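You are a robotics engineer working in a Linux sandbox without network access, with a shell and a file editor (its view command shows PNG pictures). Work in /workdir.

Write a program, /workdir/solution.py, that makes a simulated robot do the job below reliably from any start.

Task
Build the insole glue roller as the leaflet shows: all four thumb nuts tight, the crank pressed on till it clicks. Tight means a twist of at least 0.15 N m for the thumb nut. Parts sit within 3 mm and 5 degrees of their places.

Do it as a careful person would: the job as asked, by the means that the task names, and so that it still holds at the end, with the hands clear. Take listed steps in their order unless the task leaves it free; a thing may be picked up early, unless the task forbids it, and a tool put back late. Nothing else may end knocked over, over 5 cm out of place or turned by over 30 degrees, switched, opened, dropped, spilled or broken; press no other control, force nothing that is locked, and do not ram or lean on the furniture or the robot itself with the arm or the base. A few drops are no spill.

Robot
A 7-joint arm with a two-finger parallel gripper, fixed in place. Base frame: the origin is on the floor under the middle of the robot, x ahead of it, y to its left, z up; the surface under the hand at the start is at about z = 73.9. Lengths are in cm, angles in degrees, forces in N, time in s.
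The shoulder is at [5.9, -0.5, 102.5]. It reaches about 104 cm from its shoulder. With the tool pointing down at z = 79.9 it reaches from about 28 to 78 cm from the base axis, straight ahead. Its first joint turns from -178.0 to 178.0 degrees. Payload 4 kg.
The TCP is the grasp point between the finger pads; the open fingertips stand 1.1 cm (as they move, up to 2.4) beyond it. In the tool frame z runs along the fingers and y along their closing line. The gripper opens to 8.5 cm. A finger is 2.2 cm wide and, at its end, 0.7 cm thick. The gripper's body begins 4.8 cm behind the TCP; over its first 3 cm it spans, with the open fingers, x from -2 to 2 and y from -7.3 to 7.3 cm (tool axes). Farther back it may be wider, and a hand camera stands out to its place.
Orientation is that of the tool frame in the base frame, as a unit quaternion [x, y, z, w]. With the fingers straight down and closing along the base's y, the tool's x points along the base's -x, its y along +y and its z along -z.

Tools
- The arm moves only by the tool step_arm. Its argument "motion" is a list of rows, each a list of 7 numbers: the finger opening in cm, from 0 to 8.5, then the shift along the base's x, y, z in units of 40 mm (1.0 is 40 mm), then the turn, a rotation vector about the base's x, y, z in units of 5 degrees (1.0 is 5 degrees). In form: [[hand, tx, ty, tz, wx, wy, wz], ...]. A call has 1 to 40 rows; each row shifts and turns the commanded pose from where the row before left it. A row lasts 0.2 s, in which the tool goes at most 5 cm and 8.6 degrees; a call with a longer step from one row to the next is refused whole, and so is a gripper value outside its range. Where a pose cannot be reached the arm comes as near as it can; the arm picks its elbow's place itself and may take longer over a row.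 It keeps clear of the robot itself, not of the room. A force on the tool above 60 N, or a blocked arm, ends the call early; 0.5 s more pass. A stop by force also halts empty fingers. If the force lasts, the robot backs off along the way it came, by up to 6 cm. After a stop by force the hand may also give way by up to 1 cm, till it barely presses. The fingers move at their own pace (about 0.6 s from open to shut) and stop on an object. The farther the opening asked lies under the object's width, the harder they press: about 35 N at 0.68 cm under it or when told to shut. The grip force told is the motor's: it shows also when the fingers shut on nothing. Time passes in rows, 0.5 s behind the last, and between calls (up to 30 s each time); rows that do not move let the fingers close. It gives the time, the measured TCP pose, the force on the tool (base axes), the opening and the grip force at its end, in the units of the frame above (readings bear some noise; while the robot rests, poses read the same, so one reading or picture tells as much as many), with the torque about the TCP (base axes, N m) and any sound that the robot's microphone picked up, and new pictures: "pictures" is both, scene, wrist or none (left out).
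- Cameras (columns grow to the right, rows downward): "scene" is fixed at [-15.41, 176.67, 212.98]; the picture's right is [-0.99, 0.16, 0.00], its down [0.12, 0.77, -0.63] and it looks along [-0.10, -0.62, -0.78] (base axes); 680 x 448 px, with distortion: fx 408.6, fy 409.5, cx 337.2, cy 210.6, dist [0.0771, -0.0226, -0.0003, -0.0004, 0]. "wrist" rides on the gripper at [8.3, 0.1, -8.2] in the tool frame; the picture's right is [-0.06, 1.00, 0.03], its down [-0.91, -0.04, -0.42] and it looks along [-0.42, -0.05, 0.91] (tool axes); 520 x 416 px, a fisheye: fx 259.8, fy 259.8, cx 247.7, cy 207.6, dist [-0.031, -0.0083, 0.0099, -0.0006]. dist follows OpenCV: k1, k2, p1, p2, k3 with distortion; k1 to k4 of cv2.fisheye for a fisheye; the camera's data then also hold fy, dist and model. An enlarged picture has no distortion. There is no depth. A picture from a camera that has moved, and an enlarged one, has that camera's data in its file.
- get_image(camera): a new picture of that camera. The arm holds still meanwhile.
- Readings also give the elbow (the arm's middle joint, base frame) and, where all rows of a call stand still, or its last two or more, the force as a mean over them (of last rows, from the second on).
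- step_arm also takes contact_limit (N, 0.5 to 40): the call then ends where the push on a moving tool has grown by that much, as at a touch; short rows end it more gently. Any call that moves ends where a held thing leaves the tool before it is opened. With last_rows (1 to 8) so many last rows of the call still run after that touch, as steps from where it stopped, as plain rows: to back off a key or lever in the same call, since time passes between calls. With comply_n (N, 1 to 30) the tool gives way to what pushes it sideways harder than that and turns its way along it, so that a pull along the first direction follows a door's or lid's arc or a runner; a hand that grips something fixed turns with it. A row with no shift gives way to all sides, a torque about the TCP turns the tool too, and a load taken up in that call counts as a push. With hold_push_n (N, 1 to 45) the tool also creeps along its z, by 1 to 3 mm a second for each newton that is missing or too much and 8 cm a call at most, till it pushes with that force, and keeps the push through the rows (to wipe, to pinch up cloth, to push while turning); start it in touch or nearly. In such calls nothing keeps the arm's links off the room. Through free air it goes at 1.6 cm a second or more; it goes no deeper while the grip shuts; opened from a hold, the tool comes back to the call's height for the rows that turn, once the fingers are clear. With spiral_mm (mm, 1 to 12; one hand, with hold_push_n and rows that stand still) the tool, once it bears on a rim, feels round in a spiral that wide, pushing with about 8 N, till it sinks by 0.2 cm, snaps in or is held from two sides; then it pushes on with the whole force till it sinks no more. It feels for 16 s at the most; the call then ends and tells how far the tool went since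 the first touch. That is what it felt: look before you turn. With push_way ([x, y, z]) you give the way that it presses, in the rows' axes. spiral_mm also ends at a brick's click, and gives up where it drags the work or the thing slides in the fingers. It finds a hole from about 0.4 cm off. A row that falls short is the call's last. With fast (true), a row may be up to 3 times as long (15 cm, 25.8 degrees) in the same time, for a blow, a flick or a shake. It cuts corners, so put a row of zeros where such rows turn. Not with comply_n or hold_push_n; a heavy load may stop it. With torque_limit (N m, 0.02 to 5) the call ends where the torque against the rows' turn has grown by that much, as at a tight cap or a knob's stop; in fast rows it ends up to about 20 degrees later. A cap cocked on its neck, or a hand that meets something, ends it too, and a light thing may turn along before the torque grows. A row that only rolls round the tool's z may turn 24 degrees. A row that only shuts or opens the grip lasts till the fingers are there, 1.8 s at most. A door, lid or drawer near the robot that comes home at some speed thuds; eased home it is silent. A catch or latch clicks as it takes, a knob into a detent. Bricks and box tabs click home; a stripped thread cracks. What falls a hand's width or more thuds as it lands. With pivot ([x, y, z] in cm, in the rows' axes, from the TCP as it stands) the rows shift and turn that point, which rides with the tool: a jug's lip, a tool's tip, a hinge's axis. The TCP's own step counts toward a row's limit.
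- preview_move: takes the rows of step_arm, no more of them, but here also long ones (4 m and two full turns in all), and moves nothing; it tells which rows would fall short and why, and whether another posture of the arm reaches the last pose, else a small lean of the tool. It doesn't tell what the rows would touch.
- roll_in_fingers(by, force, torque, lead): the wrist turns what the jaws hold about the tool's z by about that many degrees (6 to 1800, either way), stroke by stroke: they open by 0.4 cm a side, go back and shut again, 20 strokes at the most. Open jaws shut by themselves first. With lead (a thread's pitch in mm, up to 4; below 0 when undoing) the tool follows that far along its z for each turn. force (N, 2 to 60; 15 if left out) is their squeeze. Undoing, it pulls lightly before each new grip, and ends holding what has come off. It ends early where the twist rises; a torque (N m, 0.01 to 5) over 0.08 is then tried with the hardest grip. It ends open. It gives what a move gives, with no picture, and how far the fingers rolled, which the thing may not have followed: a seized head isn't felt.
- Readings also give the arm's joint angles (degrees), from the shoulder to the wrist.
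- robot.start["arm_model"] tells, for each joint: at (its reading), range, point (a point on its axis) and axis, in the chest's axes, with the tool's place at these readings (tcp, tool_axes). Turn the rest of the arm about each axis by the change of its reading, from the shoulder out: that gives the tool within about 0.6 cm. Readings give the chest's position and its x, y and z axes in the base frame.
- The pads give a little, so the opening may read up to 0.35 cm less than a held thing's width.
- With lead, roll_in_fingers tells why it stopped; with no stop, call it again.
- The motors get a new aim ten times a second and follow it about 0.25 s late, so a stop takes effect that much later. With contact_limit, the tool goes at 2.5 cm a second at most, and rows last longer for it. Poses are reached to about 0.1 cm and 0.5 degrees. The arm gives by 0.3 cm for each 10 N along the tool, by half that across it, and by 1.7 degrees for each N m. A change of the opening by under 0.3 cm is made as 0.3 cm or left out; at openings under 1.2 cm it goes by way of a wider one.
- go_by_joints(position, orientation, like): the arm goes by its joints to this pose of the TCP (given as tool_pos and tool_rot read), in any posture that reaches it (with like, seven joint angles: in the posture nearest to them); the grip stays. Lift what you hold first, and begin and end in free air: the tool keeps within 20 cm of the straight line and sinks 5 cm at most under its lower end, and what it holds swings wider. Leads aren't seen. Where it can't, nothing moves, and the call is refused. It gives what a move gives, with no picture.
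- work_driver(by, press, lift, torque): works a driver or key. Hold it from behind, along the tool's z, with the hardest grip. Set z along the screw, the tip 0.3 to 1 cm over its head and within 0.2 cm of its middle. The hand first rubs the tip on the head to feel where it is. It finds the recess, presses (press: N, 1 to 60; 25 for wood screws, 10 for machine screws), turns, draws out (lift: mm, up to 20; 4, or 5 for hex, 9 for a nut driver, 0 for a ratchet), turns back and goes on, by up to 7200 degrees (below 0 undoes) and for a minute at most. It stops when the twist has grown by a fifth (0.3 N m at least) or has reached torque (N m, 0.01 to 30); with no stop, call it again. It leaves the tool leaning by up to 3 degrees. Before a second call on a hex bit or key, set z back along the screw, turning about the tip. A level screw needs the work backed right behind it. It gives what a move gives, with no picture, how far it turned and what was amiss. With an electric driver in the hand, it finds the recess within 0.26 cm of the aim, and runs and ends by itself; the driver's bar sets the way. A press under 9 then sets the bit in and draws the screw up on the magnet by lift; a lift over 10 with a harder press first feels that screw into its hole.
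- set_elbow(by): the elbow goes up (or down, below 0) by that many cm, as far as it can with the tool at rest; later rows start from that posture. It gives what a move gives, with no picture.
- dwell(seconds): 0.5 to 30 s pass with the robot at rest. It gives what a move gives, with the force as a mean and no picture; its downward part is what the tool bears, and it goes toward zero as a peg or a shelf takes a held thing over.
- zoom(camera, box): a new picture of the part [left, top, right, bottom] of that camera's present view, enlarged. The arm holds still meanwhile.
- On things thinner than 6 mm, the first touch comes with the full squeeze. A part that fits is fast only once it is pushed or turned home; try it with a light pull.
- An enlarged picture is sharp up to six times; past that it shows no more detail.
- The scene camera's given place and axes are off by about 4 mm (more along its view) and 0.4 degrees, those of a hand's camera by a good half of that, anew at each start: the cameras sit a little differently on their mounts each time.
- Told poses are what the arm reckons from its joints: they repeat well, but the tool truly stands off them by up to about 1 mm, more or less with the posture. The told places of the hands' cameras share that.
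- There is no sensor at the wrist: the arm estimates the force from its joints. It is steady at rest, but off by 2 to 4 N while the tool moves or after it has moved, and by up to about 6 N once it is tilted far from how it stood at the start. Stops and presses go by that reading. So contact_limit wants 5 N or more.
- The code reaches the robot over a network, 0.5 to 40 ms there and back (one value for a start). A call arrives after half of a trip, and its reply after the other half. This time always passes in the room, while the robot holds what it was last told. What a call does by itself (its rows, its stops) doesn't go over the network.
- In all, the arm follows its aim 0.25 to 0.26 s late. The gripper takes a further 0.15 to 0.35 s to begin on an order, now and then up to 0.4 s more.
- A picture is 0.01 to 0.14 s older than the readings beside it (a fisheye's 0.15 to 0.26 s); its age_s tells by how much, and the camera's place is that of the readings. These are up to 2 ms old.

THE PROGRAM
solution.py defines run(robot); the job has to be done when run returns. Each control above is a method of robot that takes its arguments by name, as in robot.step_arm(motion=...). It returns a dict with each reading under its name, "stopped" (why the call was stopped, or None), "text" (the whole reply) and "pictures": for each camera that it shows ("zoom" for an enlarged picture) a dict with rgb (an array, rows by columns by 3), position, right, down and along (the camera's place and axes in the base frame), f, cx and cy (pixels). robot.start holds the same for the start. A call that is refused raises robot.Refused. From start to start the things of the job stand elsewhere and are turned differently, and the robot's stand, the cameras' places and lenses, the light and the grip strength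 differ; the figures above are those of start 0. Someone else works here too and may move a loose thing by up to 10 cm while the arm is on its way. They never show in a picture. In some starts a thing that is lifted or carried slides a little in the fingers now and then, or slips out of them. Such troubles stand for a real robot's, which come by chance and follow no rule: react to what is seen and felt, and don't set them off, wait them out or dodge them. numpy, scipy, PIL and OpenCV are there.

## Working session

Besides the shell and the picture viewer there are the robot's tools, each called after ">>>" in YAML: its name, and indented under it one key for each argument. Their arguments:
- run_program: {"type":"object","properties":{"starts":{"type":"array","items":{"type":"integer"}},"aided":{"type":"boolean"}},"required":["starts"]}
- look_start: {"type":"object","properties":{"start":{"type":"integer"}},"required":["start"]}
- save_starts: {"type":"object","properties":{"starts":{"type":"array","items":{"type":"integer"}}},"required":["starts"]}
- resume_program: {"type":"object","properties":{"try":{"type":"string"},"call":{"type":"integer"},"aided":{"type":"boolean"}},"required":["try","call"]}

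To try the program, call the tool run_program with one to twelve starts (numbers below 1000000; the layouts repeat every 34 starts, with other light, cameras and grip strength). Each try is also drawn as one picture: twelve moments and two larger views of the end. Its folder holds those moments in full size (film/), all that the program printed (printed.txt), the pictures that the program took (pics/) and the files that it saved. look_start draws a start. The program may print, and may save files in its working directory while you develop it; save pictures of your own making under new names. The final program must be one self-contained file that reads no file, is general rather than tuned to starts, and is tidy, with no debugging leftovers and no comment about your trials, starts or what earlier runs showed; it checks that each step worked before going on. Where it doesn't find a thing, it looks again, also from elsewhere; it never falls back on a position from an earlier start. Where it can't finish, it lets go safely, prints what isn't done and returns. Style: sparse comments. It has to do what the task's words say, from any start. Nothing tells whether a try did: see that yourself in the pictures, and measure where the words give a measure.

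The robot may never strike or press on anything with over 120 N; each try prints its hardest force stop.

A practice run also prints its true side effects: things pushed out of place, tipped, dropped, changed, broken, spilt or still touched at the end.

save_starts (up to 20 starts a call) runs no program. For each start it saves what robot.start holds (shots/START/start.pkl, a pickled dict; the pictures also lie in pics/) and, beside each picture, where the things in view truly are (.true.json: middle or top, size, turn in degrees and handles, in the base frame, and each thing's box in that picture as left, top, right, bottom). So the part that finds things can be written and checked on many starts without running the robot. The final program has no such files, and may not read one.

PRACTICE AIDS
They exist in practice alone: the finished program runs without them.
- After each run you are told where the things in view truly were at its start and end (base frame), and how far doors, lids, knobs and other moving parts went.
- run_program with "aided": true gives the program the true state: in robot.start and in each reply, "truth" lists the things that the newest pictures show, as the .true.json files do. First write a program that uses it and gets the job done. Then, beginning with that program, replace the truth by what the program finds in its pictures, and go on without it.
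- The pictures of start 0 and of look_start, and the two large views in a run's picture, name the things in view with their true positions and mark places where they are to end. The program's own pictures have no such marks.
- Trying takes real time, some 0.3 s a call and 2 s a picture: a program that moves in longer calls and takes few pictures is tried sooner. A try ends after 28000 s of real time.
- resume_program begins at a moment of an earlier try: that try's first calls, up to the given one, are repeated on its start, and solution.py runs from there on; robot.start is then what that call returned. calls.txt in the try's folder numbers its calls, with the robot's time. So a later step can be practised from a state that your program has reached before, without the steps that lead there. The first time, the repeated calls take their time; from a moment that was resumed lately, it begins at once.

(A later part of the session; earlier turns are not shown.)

```bash
cd /workdir && ls && wc -l src/*.py && cat tools/b.sh
```

```text
pics
runs
shots
solution.py
src
start0
tmp
tools
  224 src/10_geom.py
   77 src/20_parts.py
  144 src/25_kinds.py
  223 src/30_vision.py
  208 src/40_scan.py
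  119 src/45_bench.py
  229 src/50_arm.py
  149 src/55_plan.py
  187 src/60_eyes.py
  136 src/70_build.py
  198 src/80_main.py
 1894 total
#!/bin/sh
cd /workdir; cat src/*.py tools/devwrap.py ${1:-tmp/exp.py} > solution.py; cd tmp && python ../solution.py; rm -f log.txt
```

```bash
cd /workdir && cat src/70_build.py src/80_main.py
```

```text
# ---------------------------------------------------------------- handling parts

class Handler(Scout):
    """Takes parts, carries them and puts them down."""

    def take(self, plan):
        """Returns False where the plan has to be made anew because something has been moved."""
        arm, bench, thing, grip = self.arm, self.bench, plan.pick.target, plan.grip
        kind, hold, back = thing.kind, inv(thing.pose) @ plan.pick.tool, shift(thing.draw)
        arm.grip = OPEN
        self.travel(back @ plan.pick.tool)
        if self.observe():
            return False
        height = OVER_POSTS if bench.on_base(thing.centre) else OVER_PARTS
        arm.move(self.raised(back @ plan.pick.tool, height), 2, rest=2)
        if not self.relocate(thing):
            bench.things.remove(thing)
        tool = thing.pose @ hold
        if thing not in bench.things or norm((tool - plan.pick.tool)[:3] * (4, 4, 4, 1)) > 0.5:
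            return False
        self.planner.failed.append(tool)
        thing.checked = False
        arm.grip = min(OPEN, grip.width + 2 * plan.pick.gap)
        above = poised(back @ tool)
        arm.move(self.raised(above, height), rest=2)
        if arm.lower(back @ tool, above) or (thing.hung and arm.feel(line(arm.aim, tool, 0.3))):
            raise Trouble(f"the hand met something on its way to the {kind.name}")
        arm.set_grip(grip.width - kind.squeeze, 6)
        bench.things.remove(thing)
        bench.things += [Thing(stand, pose, bench.table) for _, pose in thing.bodies[1:] if not bench.all(stand)]
        self.load, self.grip = kind, grip
        self.check_hold()
        self.planner.failed.pop()
        self.seen = self.load_seen()
        if thing.hung and arm.feel(line(arm.aim, back @ tool, 0.3), 15):
            raise Trouble(f"the {kind.name} does not come off its peg")
        return True

    def holds(self):
        """A soft part hardly shows in the grip force; then the camera tells."""
        if abs(self.arm.opening - self.grip.width) > 0.35:
            return False
        return self.arm.reading["gripper_force"] > 2 or self.load_seen(0.7) is not None

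    def check_hold(self):
        if not self.holds():
            raise Trouble(f"the {self.load.name} is not in the fingers")

    def load_seen(self, least=0.45):
        """Where the camera sees the load in the tool's frame, or None."""
        arm, shape = self.arm, self.load.shape
        pose, axes = arm.pose @ inv(self.grip.pose), arm.pose[:3, :3]
        picture = arm.zoom(apply(pose, shape.hull), 25)
        slid = picture.search(shape, pose, lattice(0.12, 1.5 * axes[:, 0], 1.5 * axes[:, 2]),
                              np.outer(np.arange(-30, 31, 3), axes[:, 1]), 0.15)[1]
        slack = (0.5, 0.1, 0.5, 0 if self.load.rolls else 1, 10, 0.3)
        poses = [fit([picture], shape, start, slack, axes) for start in (pose, slid)]
        scores = [picture.support(shape, found) + 0.06 * (found is poses[0]) for found in poses]
        seen = poses[np.argmax(scores)]
        log('  inhand', apply(inv(arm.pose) @ seen, shape.centre) - apply(inv(arm.pose) @ pose, shape.centre), turn_between(pose, seen) @ axes, np.array(scores), arm.opening, arm.reading['gripper_force'])
        return inv(arm.pose) @ seen if max(scores) > least else None

    def look_at_load(self):
        """Corrects the grip by how far the part has slid since it was last seen. Slides go mostly downward,
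        and the camera judges depth poorly."""
        self.check_hold()
        shape, then, now = self.load.shape, self.seen, self.load_seen()
        if then is None or now is None:
            self.seen = then if now is None else now
            return
        centre, tip = apply(then, shape.centre), turn_between(then, now)[1]
        tip *= abs(tip) > 1 + 6 / shape.radius
        tipped = turn(tip * Y, (fingertip(self.grip.width) - 0.6) * Z)
        up, ray = self.arm.pose[2, :3], unit(centre - self.arm.mount[:3, 3])
        likely = 0.08 ** 2 * np.diag(X + Z) + 0.5 ** 2 * np.outer(up, up)
        noise = 0.04 ** 2 * np.eye(3) + (0.8 / shape.radius) ** 2 * np.outer(ray, ray)
        slide = likely @ np.linalg.solve(likely + noise, apply(now, shape.centre) - apply(tipped, centre))
        if norm(slide) > 0.1 or tip:
            log('  SLID', slide, tip)
            self.seen = now
            self.grip = self.grip._replace(pose=self.grip.pose @ inv(shift(slide) @ tipped))

    def look_at_base(self):
        """Follows the base if it has moved; small differences are more likely errors of the single view."""
        thing = self.bench.base
        old = thing.pose
        if not (self.relocate(thing, 0.6) or self.relocate(thing, 11)):
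            raise Trouble("the base is not where it was")
        log('  base', d6(old, thing.pose)[[0, 1, 5]])
        if norm(thing.hull - apply(old, BASE.hull), axis=1).max() < 0.35:
            thing.pose = old

    def let_go(self, gap):
        arm = self.arm
        arm.set_grip(max(arm.opening, self.grip.width if self.load else 0) + 2 * gap, 5)
        self.load = None
        arm.move(shift(1.5 * Z) @ arm.aim, 0.6)
        arm.move(self.raised(arm.aim), 2)

    def set_down(self, stop):
        arm, kind = self.arm, self.load
        pose = stop.tool @ inv(self.grip.pose)
        self.travel(stop.tool, 3)
        self.look_at_load()
        arm.move(self.raised(pose @ self.grip.pose, 2), 1)
        arm.lower(pose @ self.grip.pose, beyond=-stop.drop or 0.3, limit=6)
        self.check_hold()
        self.let_go(stop.gap)
        self.bench.add(Thing(kind, stop.target, self.bench.table, checked=not stop.drop))

    def shove(self, thing):
        arm, stroke = self.arm, self.planner.shove(thing)
        self.bench.things.remove(thing)
        if not stroke:
            raise Stuck(f"the {thing.kind.name} cannot be got at")
        arm.grip = RAKE
        self.travel(stroke[0])
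        if not arm.lower(stroke[0]):
            arm.feel(line(arm.aim, stroke[1], 0.4), 10)
        self.let_go(0)

    def free_hand(self):
        """After trouble: puts down what the fingers still hold, or else opens them, and lifts the hand."""
        arm, kind = self.arm, self.load
        for rest in kind.rests if kind else ():
            with suppress(Trouble):
                self.check_hold()
                stop = self.planner.park(kind, self.grip, self.planner.free_spots(kind, arm.aim[:3, 3]), rest)
                if stop is not NOWHERE:
                    self.set_down(stop)
            if not self.load:
                break
        with suppress(Trouble):
            self.let_go(0.4)


# ---------------------------------------------------------------- building

class Builder(Handler):
    """Puts the parts onto the base."""

    def __init__(self, robot):
        super().__init__(robot)
        self.given_up = Counter()

    def aim_at_seat(self, stop):
        """Looks at the load and at the base from above the seat, and returns where the hand has to go."""
        back = shift(self.load.draw * self.bench.base.pose[:3, 0])
        self.travel(back @ stop.tool)
        self.look_at_base()
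        self.look_at_load()
        obstacles = self.bench.obstacles(self.bench.base.centre)
        fresh = self.planner.seat(self.load, self.grip, obstacles, like=stop)
        if fresh is NOWHERE:
            raise Trouble(f"the {self.load.name} has slid too far in the fingers")
        self.arm.move(self.raised(back @ fresh.tool), 1)
        return fresh

    def lower_into(self, stop, least=0.0):
        """Threads the load onto its seat and lowers it as far as the hand can go."""
        arm, kind = self.arm, self.load
        entry = kind.way_in(stop.target)
        for nudge in 0 * X, 0 * X, X, -X, Y, -Y:
            stop = self.aim_at_seat(stop)
            tool, depth = shift(0.13 * unit((stop.tool[:3, :3] @ nudge) * (X + Y))) @ stop.tool, max(stop.drop, least)
            heights = [entry + 0.4, max(entry - 0.5, depth), depth + 0.5, depth or -0.25]
            path = [arm.aim]
            for height, pace in zip(heights, (0.5, 0.16, 0.5, 0.16)):
                if tool[2, 3] + height < path[-1][2, 3]:
                    path += line(path[-1], shift(height * Z) @ tool, pace)
            arm.feel(path)
            left = arm.pose[2, 3] - tool[2, 3]
            log('  left', left, 'want', depth, 'entry', entry, arm.force)
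            self.check_hold()
            if left < depth + 0.4 or (kind.slides and left < min(entry - 0.8, 1.6)):
                return stop
            arm.move(self.raised(arm.aim), 1)
        raise Trouble(f"the {kind.name} does not go onto its seat")

    def off_seat(self, kind, seat):
        """How far short of its seat a part is seen, or None if it is not there."""
        pose, others = self.bench.base.pose @ seat, self.bench.bodies(self.bench.base.centre, 3)
        way, axes = X if kind.draw else Z, pose[:3, :3]
        picture = self.arm.zoom(apply(pose, kind.shape.hull), 25)
        near = picture.search(kind.shape, pose, np.outer(np.arange(0, 3.1, 0.1), axes @ way), [0 * Z], 0.15, others)[1]
        poses = [fit([picture], kind.shape, start, (*(0.02 + 0.3 * way), 0, 0, 0.3), axes, others=others)
                 for start in (pose, near)]
        scores = [picture.support(kind.shape, found, others, 0.15) + 0.05 * (found is poses[0]) for found in poses]
        log('  seen', d6(pose, poses[np.argmax(scores)])[[0, 1, 2, 5]], np.array(scores))
        return (inv(pose) @ poses[np.argmax(scores)])[:3, 3] @ way if max(scores) > 0.66 else None

    def put_on(self, stop):
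        stop = self.lower_into(stop, NUT_FREE * (self.load is nut))
        self.let_go(stop.gap)

    def mount(self, stop):
        """Brings the load onto its seat and sees that it sits there."""
        kind = self.load
        if kind is crank:
            self.press_on(stop)
        else:
            self.put_on(stop)
        self.arm.set_grip(OPEN, 4)
        off = self.off_seat(kind, stop.target)
        if off is None or off > 0.45 + NUT_FREE * (kind is nut):
            raise Trouble(f"the {kind.name} does not sit on its seat")

    def tighten(self, seat):
        """Takes a nut that sits on its post along the post's axis and runs it down tight."""
        arm, reach = self.arm, fingertip(2.4) - 0.45
        middle = apply(self.bench.base.pose @ seat, (NUT_FREE + 0.9 + reach) * Z)
        tool = arm.leaned(hand_pose(middle, lean_and_yaw(arm.aim)[1]), reach)
        arm.grip = 3.4
        self.travel(tool)
        off = self.off_seat(nut, seat)
        if off is None or arm.lower(shift(min(0, off - NUT_FREE) * Z) @ tool):
            raise Trouble("a thumb nut cannot be taken on its post")
        torque = 2 * TIGHT
        for _ in range(9):
            tight, off = arm.roll(1800, torque), self.off_seat(nut, seat)
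            if off is None:
                raise Trouble("the thumb nut is not on its post")
            if tight and off < 0.3:
                return self.let_go(0.2)
            if tight:
                arm.roll(-270, torque)
            elif off < 0.05:
                torque = max(0.85 * torque, 1.3 * TIGHT)
        raise Trouble("a thumb nut does not get tight")

    def press_on(self, stop):
        """Slips the crank onto the shaft and pushes, step by step, till it clicks."""
        arm, axis = self.arm, self.bench.base.pose[:3, 0]
        back = shift(crank.draw * axis)
        for nudge in 0 * Z, Z, -Z, np.cross(Z, axis), np.cross(axis, Z):
            stop = self.aim_at_seat(stop)
            tool, arm.heard = shift(0.13 * nudge) @ stop.tool, ""
            if not arm.lower(back @ tool):
                arm.feel(line(arm.aim, tool, 0.16))
                self.check_hold()
                log('  in', d6(tool, arm.pose), arm.force)
                if (arm.pose - tool)[:3, 3] @ axis < 1.1 and self.push_till_click(-axis):
                    break
                arm.move(back @ tool, 0.3)
            self.check_hold()
        else:
            raise Trouble("the crank does not click onto the shaft")
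        arm.move(shift(ROLLER_PLAY * axis) @ arm.pose, 0.2, rest=2)
        arm.set_grip(self.grip.width + 0.8, 5)
        self.load = None
        arm.move(back @ tool, 0.5)
        arm.move(self.raised(arm.aim), 1.5, rest=2)

    def push_till_click(self, way):
        arm = self.arm
        for step in [0.15] * 6 + [0.3] * 13:
            log('  push', arm.force @ way, (arm.aim - arm.pose)[:3, 3] @ way, arm.pose[:3, 3] @ way, arm.heard)
            if arm.clicked:
                return True
            if arm.force @ way < -50 or arm.follow([shift(step * way) @ arm.aim] * 2):
                break
        return False

    def bring(self, kind):
        """Does the next thing that it takes to get a part of this kind onto a seat. Returns the seat once it is on."""
        bench, planner = self.bench, self.planner
        if bench.missing(kind) > self.given_up[kind] or not bench.all(kind):
            self.search(kind)
            self.given_up[kind] = bench.missing(kind)
        things = [thing for thing in bench.all(kind) if bench.on_base(thing.centre)] or bench.all(kind)
        if not things:
            raise Stuck(f"no {kind.name} is to be seen")
        for thing in things:
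            seat = bench.seat_under(thing)
            if not thing.checked:
                bench.things.remove(thing)
                if not self.examine(kind, thing.centre) and thing.score > 0.75:
                    bench.add(replace(thing, checked=True))
                return None
            if seat is not None and (kind is not crank or self.arm.clicked):
                bench.things.remove(thing)
                return seat
        direct = planner.to_seat(things)
        plan = direct or planner.to_table(things)
        if not plan:
            log('SHOVE', things[0].centre)
            return self.shove(things[0])
        log(kind.name, 'direct' if direct else 'RELAY', 'cost', plan.grip.cost, plan.pick.cost, plan.place.cost, 'w', plan.grip.width, 'tilt', angle(plan.pick.tool[:3, 2], -Z), angle(plan.place.tool[:3, 2], -Z), 'drop', plan.place.drop)
        if not self.take(plan):
            return None
        if not direct:
            return self.set_down(plan.place)
        self.mount(plan.place)
        return plan.place.target

    def build_in(self, kind):
        stuck = 0
        for _ in range(30):
            try:
                seat = self.bring(kind)
                if seat is not None:
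                    if kind is nut:
                        self.tighten(seat)
                    return self.bench.built.append((kind, seat))
            except Trouble as trouble:
                log('TROUBLE', trouble)
                stuck += isinstance(trouble, Stuck)
                if stuck > 1:
                    raise
                self.free_hand()
        raise Trouble(f"the {kind.name} does not go on")

    def build(self):
        self.find_base()
        self.take_stock()
        log('missing', [k.name for k in KINDS if self.bench.missing(k)])
        for kind in ORDER:
            self.arm.heard = ""
            while self.bench.open_seats(kind):
                self.build_in(kind)


def run(robot):
    builder = Builder(robot)
    try:
        builder.build()
        print("The glue roller is built: all four thumb nuts are tight and the crank has clicked on.")
    except (Trouble, robot.Refused) as trouble:
        with suppress(Trouble, robot.Refused):
            builder.free_hand()
        left = ", ".join(f"{len(builder.bench.open_seats(k))} x {k.name}" for k in ORDER if builder.bench.open_seats(k))
        print(f"Stopped, because {trouble}. Not built in: {left}.")
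    with suppress(Trouble, robot.Refused):
        builder.arm.move(builder.raised(builder.arm.aim, OVER_POSTS + 10))
```

```bash
cd /workdir && cat src/10_geom.py src/20_parts.py src/25_kinds.py
```

```text
"""Builds the insole glue roller. Lengths are in cm, angles in degrees, poses are 4 x 4 matrices."""
import itertools
from collections import Counter, namedtuple
from contextlib import suppress
from dataclasses import dataclass, replace
from functools import cached_property, lru_cache, partial

import cv2
import numpy as np
from scipy.spatial import cKDTree
from scipy.spatial.transform import Rotation

X, Y, Z = np.eye(3)
inv = np.linalg.inv
norm = np.linalg.norm
NO_POINTS = np.zeros((0, 3))


# ---------------------------------------------------------------- geometry

def shift(*by):
    pose = np.eye(4)
    pose[:3, 3] = np.ravel(by)
    return pose


def turn(vector, about=(0, 0, 0)):
    pose = np.eye(4)
    pose[:3, :3] = cv2.Rodrigues(np.radians(np.asarray(vector, float)))[0]
    pose[:3, 3] = about - pose[:3, :3] @ about
    return pose


def apply(pose, points):
    return np.asarray(points, float) @ pose[:3, :3].T + pose[:3, 3]


def turn_between(a, b):
    return Rotation.from_matrix(b[:3, :3] @ a[:3, :3].T).as_rotvec(degrees=True)


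def unit(v):
    return v / (norm(v, axis=-1, keepdims=True) + 1e-12)


def angle(a, b):
    return np.degrees(np.arccos(np.clip(unit(a) @ unit(b), -1, 1)))


def bearing(v):
    return np.degrees(np.arctan2(v[1], v[0]))


def heading(degrees):
    return np.array([np.cos(np.radians(degrees)), np.sin(np.radians(degrees)), 0])


def wrap(degrees):
    return (degrees + 180) % 360 - 180


def spaced(a, b, step):
    count = max(1, int(round(norm(np.subtract(b, a)) / step)))
    return a + np.multiply.outer((np.arange(count) + 0.5) / count, np.subtract(b, a))


def scattered(points, first, count):
    """So many of the points, each as far as can be from first and from the others."""
    gaps, chosen = norm(points - first, axis=1), []
    for _ in range(count):
        chosen.append(points[gaps.argmax()])
        gaps = np.minimum(gaps, norm(points - chosen[-1], axis=1))
    return np.array(chosen)


def box(x, y, z):
    """Each extent is a half size or a (from, to) pair."""
    spans = np.array([sorted(s) if np.ndim(s) else (-s, s) for s in (x, y, z)], float)
    return spans[:, 0], spans[:, 1], -1


def rod(axis, centre, span, radius):
    spans = [(c - radius, c + radius) for c in centre]
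    spans.insert(axis, span)
    return box(*spans)[:2] + (axis,)


def solid_distance(solid, points):
    low, high, axis = solid
    offset = np.abs(points - (low + high) / 2)
    gap = offset - (high - low) / 2
    if axis >= 0:
        a, b = (axis + 1) % 3, (axis + 2) % 3
        gap = np.c_[gap[:, axis], np.hypot(offset[:, a], offset[:, b]) - (high[a] - low[a]) / 2]
    return norm(np.maximum(gap, 0), axis=1) + np.minimum(gap.max(1), 0)


class Shape:
    """A rigid body of boxes and rods, with the edges that a camera sees on it."""

    def __init__(self, solids, bores=(), lines=(), step=0.25):
        self.solids, self.bores, self.lines, self.step = list(solids), list(bores), lines, step
        self.low = np.min([s[0] for s in self.solids], 0)
        self.high = np.max([s[1] for s in self.solids], 0)
        self.centre = (self.low + self.high) / 2
        self.radius = norm(self.high - self.low) / 2

    def distance(self, points):
        return np.min([solid_distance(s, points) for s in self.solids], 0)

    def contains(self, points):
        inside = self.distance(points) < 0
        for bore in self.bores:
            inside &= solid_distance(bore, points) > 0
        return inside

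    def rims(self, solid):
        """Points on a solid's edges, each with the normals of the two faces that meet there."""
        low, high, axis = solid
        middle, half, axes = (low + high) / 2, (high - low) / 2, np.eye(3)
        for k in range(3) if axis < 0 else [axis]:
            a, b = axes[(k + 1) % 3], axes[(k + 2) % 3]
            if axis < 0:
                for i, j in itertools.product((-1, 1), repeat=2):
                    centre = middle + (i * a + j * b) * half
                    points = spaced(centre - axes[k] * half, centre + axes[k] * half, self.step)
                    yield points, a + 0 * points, b + 0 * points
            else:
                t = spaced(0, 2 * np.pi, min(0.4, 0.7 * self.step / (half @ a)))
                out = np.outer(np.cos(t), a) + np.outer(np.sin(t), b)
                for i in (-1, 1):
                    yield middle + (out + i * axes[k]) * half, out, axes[k] + 0 * out

    @cached_property
    def creases(self):
        points, u, v = map(np.vstack, zip(*(r for s in self.solids + self.bores for r in self.rims(s))))
        filled = sum(self.contains(points + 0.02 * (i * u + j * v)) for i in (-1, 1) for j in (-1, 1))
        found = [(points[filled % 2 == 1], np.cross(u, v)[filled % 2 == 1])]
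        for a, b in self.lines:
            along = spaced(a, b, self.step)
            found.append((along, unit(np.subtract(b, a)) + 0 * along))
        return tuple(map(np.vstack, zip(*found)))

    @cached_property
    def corners(self):
        found = []
        for solid in self.solids:
            if solid[2] < 0:
                found.append(np.array(list(itertools.product(*zip(*solid[:2])))))
            else:
                found.append(np.vstack([r[0] for r in self.rims(solid)]))
        return found

    @cached_property
    def hull(self):
        return np.vstack(self.corners)

    @cached_property
    def probes(self):
        """A few points spread through the body's bulk."""
        points = np.random.default_rng(0).uniform(self.low, self.high, (4000, 3))
        depth = self.distance(points)
        return scattered(points[depth < max(-0.51, 0.7 * np.median(depth[depth < 0]))], self.centre, 24)

    @cached_property
    def skin(self):
        found = []
        for low, high, axis in self.solids:
            step = np.clip((high - low).min() / 3, 0.45, 1.2)
            ticks = [np.linspace(-1, 1, int(size / step) + 2) for size in high - low]
            grid = np.stack(np.meshgrid(*ticks), -1).reshape(-1, 3)
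            grid = grid[np.abs(grid).max(1) > 0.999]
            if axis >= 0:
                across = [k for k in range(3) if k != axis]
                grid[:, across] = unit(grid[:, across]) * np.abs(grid[:, across]).max(1, keepdims=True)
            found.append((low + high) / 2 + grid * (high - low) / 2)
        return np.vstack(found)

    def hides(self, points, eye, grow=0.0):
        ray = eye - points + 1e-9
        hidden = np.zeros(len(points), bool)
        for low, high, axis in self.solids:
            a, b = (low - grow - points) / ray, (high + grow - points) / ray
            enter, leave = np.maximum(np.minimum(a, b).max(1), 0), np.minimum(np.maximum(a, b).min(1), 1)
            if axis >= 0 and (enter < leave).any():
                across = [k for k in range(3) if k != axis]
                o, d = (points - (low + high) / 2)[:, across], ray[:, across]
                dd = (d * d).sum(1)
                mid = -(o * d).sum(1) / dd
                radius = (high - low)[across[0]] / 2 + grow
                half = np.sqrt(np.maximum(mid ** 2 - ((o * o).sum(1) - radius ** 2) / dd, 0))
                enter, leave = np.maximum(enter, mid - half), np.minimum(leave, mid + half)
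            hidden |= enter < leave
        return hidden

    def edges(self, eye):
        """Points and directions of the creases and outlines seen from eye."""
        found = [self.creases]
        for low, high, axis in self.solids:
            if axis < 0:
                continue
            middle, half, along = (low + high) / 2, (high - low) / 2, np.eye(3)[axis]
            radius, toward = half[(axis + 1) % 3], (eye - middle) * (1 - along)
            cos = radius / (norm(toward) + 1e-9)
            for side in (-1, 1) if cos < 0.7 else ():
                out = cos * unit(toward) + side * np.sqrt(1 - cos ** 2) * np.cross(along, unit(toward))
                points = spaced(middle - along * half, middle + along * half, self.step) + radius * out
                found.append((points, along + 0 * points))
        points, directions = map(np.vstack, zip(*found))
        seen = ~self.hides(points, eye, -0.015) & (np.abs((directions * unit(eye - points)).sum(1)) < 0.985)
        return points[seen], directions[seen]


def clearance(points, bodies, enough=3.0):
    """The least distance from points to (shape, pose) bodies."""
    least = enough
    for shape, pose in bodies:
        local = (points - pose[:3, 3]) @ pose[:3, :3]
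        local = local[((local > shape.low - max(least, 0)) & (local < shape.high + max(least, 0))).all(1)]
        if len(local):
            least = min(least, shape.distance(local).min())
    return least


# ---------------------------------------------------------------- the kit and the hand

SIDES = (-1, 1)
PLATE, POST_TOP, PIN_TOP = 1.45, 15.63, 4.22
NUT_FREE, PITCH_MM, TIGHT = 0.75, 1.25, 0.15
ROLLER_PLAY = 0.12
POSTS = [(i * 7.8, j * 2.7) for i in SIDES for j in SIDES]
PINS = [(i * 4.5, -5.6) for i in SIDES]


def bearing_block(height, grooves):
    bores = [rod(2, (0, j * 2.7), (0, height), 0.47) for j in SIDES] + [rod(0, (0, z), 0.89, 0.56) for z in grooves]
    lines = [((-0.89, j * 0.56, z), (0.89, j * 0.56, z)) for j in SIDES for z in grooves]
    return Shape([box(0.89, 3.79, (0, height))], bores, lines)


def roller(shaft_end):
    return Shape([rod(0, (0, 0), 5.46, 2.19), rod(0, (0, 0), 6.7, 0.8), rod(0, (0, 0), (-8.8, shaft_end), 0.5)])


BASE = Shape([box(9.48, (-8.18, 5.28), (0.1, PLATE))]
             + [rod(2, p, (1, POST_TOP - 0.22), 0.395) for p in POSTS]
             + [rod(2, p, (POST_TOP - 0.04, POST_TOP), 0.3) for p in POSTS]
             + [rod(2, p, (1, PIN_TOP - 0.3), 0.4) for p in PINS]
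             + [rod(2, p, (PIN_TOP - 0.04, PIN_TOP), 0.25) for p in PINS]
             + [box((i * 6.2, i * 6.6), 3.42, (1, 1.75)) for i in SIDES]
             + [box((i * 3.5, i * 6.6), (j * 3.02, j * 3.42), (1, 1.75)) for i in SIDES for j in SIDES], step=0.35)
TROUGH = Shape([box(6.04, 2.9, (0, 2.16))], [box(5.77, 2.63, (0.25, 2.16))], step=0.35)
BOTTOM_BEARING = bearing_block(3.19, [3.19])
MIDDLE_BEARING = bearing_block(4.39, [0, 4.39])
COVER = bearing_block(1.57, [0])
RIBBED_ROLLER, RUBBER_ROLLER = roller(10.9), roller(8.8)
LONG_SHAFT = Shape([rod(0, (0, 0), (9.1, 10.9), 0.5)], step=0.1)
FEED_PLATE = Shape([box(5.82, (-2.63, -2.37), (0, 5.58)), box(6, (-2.37, 2.65), (5.03, 5.32))]
                   + [box((i * 5.82, i * 6), (-2.37, 2.65), (5.03, 6.05)) for i in SIDES]
                   + [rod(2, (i * 4.5, -0.42), (0, 5.2), 0.8) for i in SIDES], step=0.3)
SLEEVE = Shape([rod(2, (0, 0), (0, 1.93), 0.9)], [rod(2, (0, 0), (0, 1.93), 0.46)], step=0.2)
NUT = Shape([rod(2, (0, 0), (0.35, 1.48), 1.21), rod(2, (0, 0), (0, 1), 0.78)], [rod(2, (0, 0), (0, 1.48), 0.42)],
            step=0.2)
BRIDGE = Shape([box(8, 1.2, (0, 0.98))] + [box((i * 6.7, i * 8.9), 3.8, (0, 0.98)) for i in SIDES],
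               [rod(2, p, (0, 0.98), 0.47) for p in POSTS], step=0.3)
CRANK = Shape([rod(0, (0, 0), (0, 1.38), 2.77), rod(0, (0, 0), (1, 2.4), 1.1), rod(0, (0, -2), (1, 4.95), 0.6)])
STAND = Shape([box((-2, 2.2), 1.8, (0, 0.4)), box(0.56, 1.2, (0, 5.9))])
CRADLE = Shape([box(8.4, 6.5, (0, 0.42))] + [box((i * 7.22, i * 8.4), 6.5, (0, 3.25)) for i in SIDES], step=0.4)

DOWN = np.diag([1.0, -1, -1, 1])
OPEN = 8.5
TABLE_ABOUT = 73.9


def hand_pose(point, yaw, tilt=0.0):
    """Fingers down, the camera's side toward yaw; a tilt lifts that side."""
    return shift(point) @ turn(yaw * Z) @ turn(-tilt * Y) @ DOWN


def fingertip(opening):
    """How far the fingertips stand beyond the TCP; the fingers swing on links."""
    return np.sqrt(5.715 ** 2 - (opening / 2 - 0.6) ** 2) - 3.3


@lru_cache(128)
def gripper_shape(opening):
    tip, pad = fingertip(opening), opening / 2
    links = [(1.12, pad, pad + 0.72, tip - 3.8, tip), (0.75, pad + 0.3, pad + 1.35, tip - 4.2, tip - 0.6),
             (1.4, pad, pad + 3.1, tip - 5.7, tip - 4), (1.8, max(pad - 1.8, 0), 5 + pad / 2, tip - 7.2, tip - 5.7),
             (1.4, 4, 6.4 + pad / 5, -9.5, tip - 7.2)]
    solids = [box(x, (s * y0, s * y1), (z0, z1)) for x, y0, y1, z0, z1 in links for s in SIDES]
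    return Shape(solids + [box(2, 4.3, (-10.2, -4.8))])


@lru_cache(128)
def hand_shape(opening):
    wrist = [rod(2, (0, 0), (-20, -10.2), 3.8), rod(2, (0, 0), (-35, -20), 4.6), box((-5.3, -3.1), 1.7, (-12.1, -8.3))]
    cameras = [box((5.6, 9.8), 1.7, (-11.7, -8)), box((3, 7), 1, (-12.6, -9.8)), box((3.2, 7.5), 4.6, (-16.4, -13.9))]
    return Shape(gripper_shape(opening).solids + wrist + cameras)


@lru_cache
def leaflet_shape(width):
    """The leaflet's sheet with the ruled lines between its panels."""
    rows, columns = np.linspace(0.02, 0.645, 4), np.linspace(-0.478, 0.478, 6)
    lines = [((columns[0], z), (columns[-1], z)) for z in rows] + [((0.191, rows[0]), (0.191, rows[1]))]
    lines += [((x, rows[1 if k in (3, 4) else 0]), (x, rows[-1])) for k, x in enumerate(columns)]
    return Shape([box(width / 2, (0, 0.05), (0, 0.72 * width))],
                 lines=np.insert(width * np.array(lines), 1, 0, axis=2), step=2.0)


Grip = namedtuple("Grip", "cost pose width")


def pinches(centre, yaw, width, depths, cost=0.0, slides=(0, -0.4, 0.4, -0.85, 0.85)):
    """Tool poses on a part with the pads on centre and the fingertips so deep beyond it."""
    tilts = [*range(-180, 180, 15), -8, -4, 4, 8]
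    return [Grip(cost + abs(tilt) / 30 + 0.7 * k + 2 * abs(slide),
                 hand_pose(centre, yaw + flip, tilt) @ shift(-slide, 0, depth - fingertip(width)), width)
            for flip in (0, 180) for tilt in tilts for k, depth in enumerate(depths) for slide in slides]


def bearing_grips(height, depths):
    return (pinches((0, 0, height - 0.5), 90, 1.78, depths, slides=(0, 0.1))
            + pinches((0, 0, height / 2), 0, 7.58, (0.55, 0.25), cost=1.2))


def crank_grips():
    """On the hub the pads stand just before the wheel, so that they push it; the rim is the second choice."""
    grips = []
    for roll, lean, flip in itertools.product(range(-180, 180, 15), range(-60, 91, 10), (0, 180)):
        cost, hand = abs(roll) / 40 + abs(lean) / 60, turn(flip * Z) @ DOWN
        hub = shift(1.5, 0, -0.5 * heading(2 * lean)[0]) @ turn(lean * Y) @ shift(1.1, 0, fingertip(2.2))
        rim = shift(0.9, 0, 0) @ turn(lean * Y) @ shift(0, 0, fingertip(5.5) - 0.6)
        grips += [Grip(cost, turn(roll * X) @ hub @ hand, 2.2)] * (lean >= 0)
        grips += [Grip(cost + 3, turn(roll * X) @ rim @ hand, 5.5)]
    return grips


def turns(axis, count):
    return [turn(360 * k / count * axis) for k in range(count)]


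@dataclass(eq=False)
class Kind:
    """Seats are poses on the base; entry is the height at which the part begins to engage; draw is how far it
    has to go along its own x to come free."""
    name: str
    shape: Shape
    colour: str
    spins: int = 2
    seats: tuple = ()
    grips: tuple = ()
    entry: float = POST_TOP
    reversible: bool = False
    rolls: bool = False
    stored_at: float = 0.0
    squeeze: float = 0.7
    draw: float = 0.0

    @cached_property
    def symmetries(self):
        overturns = turns(X, 24) if self.rolls else [np.eye(4)] + [turn(180 * Y, self.shape.centre)] * self.reversible
        return [a @ b for a in turns(Z, self.spins) for b in overturns]

    @property
    def slides(self):
        return self.entry in (POST_TOP, PIN_TOP)

    def resembles(self, other):
        families = {"grey", "steel", "dark", "black"}, {"brass", "wood"}, {"red", "wood"}, {self.colour}
        return any({self.colour, other.colour} <= family for family in families)

    def way_in(self, seat):
        """How far above its seat the part begins to engage."""
        return self.entry - seat[2, 3] - self.shape.low[2]

    def round_in(self, pose):
        return self.spins > 2 and abs(pose[2, 2]) > 0.9

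    def fits_hand(self, grip):
        return clearance(self.shape.skin, [(hand_shape(grip.width + 0.4), grip.pose)]) > 0.1

    def lying(self, vector):
        """The pose on the table when turned over by vector."""
        pose = turn(vector) @ shift(-self.shape.centre)
        return shift(-apply(pose, self.shape.hull)[:, 2].min() * Z) @ pose

    @cached_property
    def rests(self):
        """The ways in which the part can lie on the table, the right way up first."""
        if self.rolls:
            return [self.lying(0 * Y)]
        if self.shape is CRANK:
            return [self.lying(side * a * X) for a in range(15, 180, 30) for side in SIDES] + [self.lying(-90 * Y)]
        angles = [0, 90] + [180] * (not self.reversible) + [-90] * (self.spins == 1)
        return [self.lying(a * Y) for a in angles] + [self.lying(a * X) for a in (90, -90) if self.spins <= 2]

    @cached_property
    def ups(self):
        """The directions in the part that can point up when it lies on the table."""
        return np.array([(rest @ symmetry)[2, :3] for rest in self.rests for symmetry in self.symmetries])


def at_ends(z):
    return tuple(shift(i * 7.8, 0, z) for i in SIDES)


def on_posts(z):
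    return tuple(shift(*post, z) for post in POSTS)


base = Kind("base", BASE, "green", 1)
cradle = Kind("cradle", CRADLE, "wood")
stand = Kind("crank's stand", STAND, "wood")
trough = Kind("glue trough", TROUGH, "grey", 2, (shift(0, 0, 1.52),),
              pinches((0, 0, 1.4), 0, 5.8, (0.7, 0.3)) + pinches((5.9, 0, 1.6), 90, 0.27, (0.8, 0.3), 4, (0,)), 1.75,
              squeeze=0.55)
bottom_bearing = Kind("bottom bearing", BOTTOM_BEARING, "brass", 2, at_ends(1.52), bearing_grips(3.19, (0.7, 0.4)))
ribbed_roller = Kind("ribbed roller", RIBBED_ROLLER, "steel", 1, (shift(0, 0, 4.68),),
                     pinches((0, 0, 0), 0, 4.38, (0.7,), slides=(0, -3, 3)), 3.0, rolls=True, stored_at=3.0)
feed_plate = Kind("feed plate", FEED_PLATE, "grey", 1, (shift(0, -5.16, 1.52),),
                  pinches((0, 0.01, 5.17), 0, 5.28, (0.65,), slides=(0,))
                  + pinches((5.91, 0, 5.7), 90, 0.18, (0.3, 0.1), 6, (0, -0.85, 0.85))
                  + pinches((0, -2.5, 0.9), 0, 0.26, (0.6,), 6, (0,)), PIN_TOP)
middle_bearing = Kind("middle bearing", MIDDLE_BEARING, "blue", 2, at_ends(4.8), bearing_grips(4.39, (1.0, 0.6)),
                      reversible=True)
rubber_roller = Kind("rubber roller", RUBBER_ROLLER, "black", 2, (shift(0, 0, 9.18),),
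                     pinches((0, 0, 0), 0, 4.38, (1.0, 0.6), slides=(0, -3, 3)), 7.4, rolls=True, stored_at=3.0)
cover = Kind("bearing cover", COVER, "dark", 2, at_ends(9.25), bearing_grips(1.57, (0.7, 0.3)))
sleeve = Kind("buffer sleeve", SLEEVE, "red", 24, on_posts(10.85), pinches((0, 0, 1.0), 0, 1.8, (0.6, 0.25)),
              reversible=True, squeeze=0.2)
bridge = Kind("top bridge", BRIDGE, "green", 2, (shift(0, 0, 12.82),),
              pinches((0, 0, 0.6), 0, 2.4, (0.4, 0.2)) + pinches((7.8, 2.6, 0.6), 90, 2.2, (0.4, 0.2), 5),
              reversible=True)
nut = Kind("thumb nut", NUT, "brass", 24, on_posts(13.8), pinches((0, 0, 0.9), 0, 2.4, (0.5, 0.25)))
crank = Kind("crank", CRANK, "dark", 1, (shift(9.3, 0, 4.68),), crank_grips(), 0.0, stored_at=4.46, squeeze=2.0,
             draw=2.3)

ORDER = (trough, bottom_bearing, ribbed_roller, feed_plate, middle_bearing, rubber_roller, cover, sleeve, bridge,
         nut, crank)
KINDS = (base, cradle) + ORDER
STAND_UNDER_CRANK = shift(-1.0, 0, -4.46)
```

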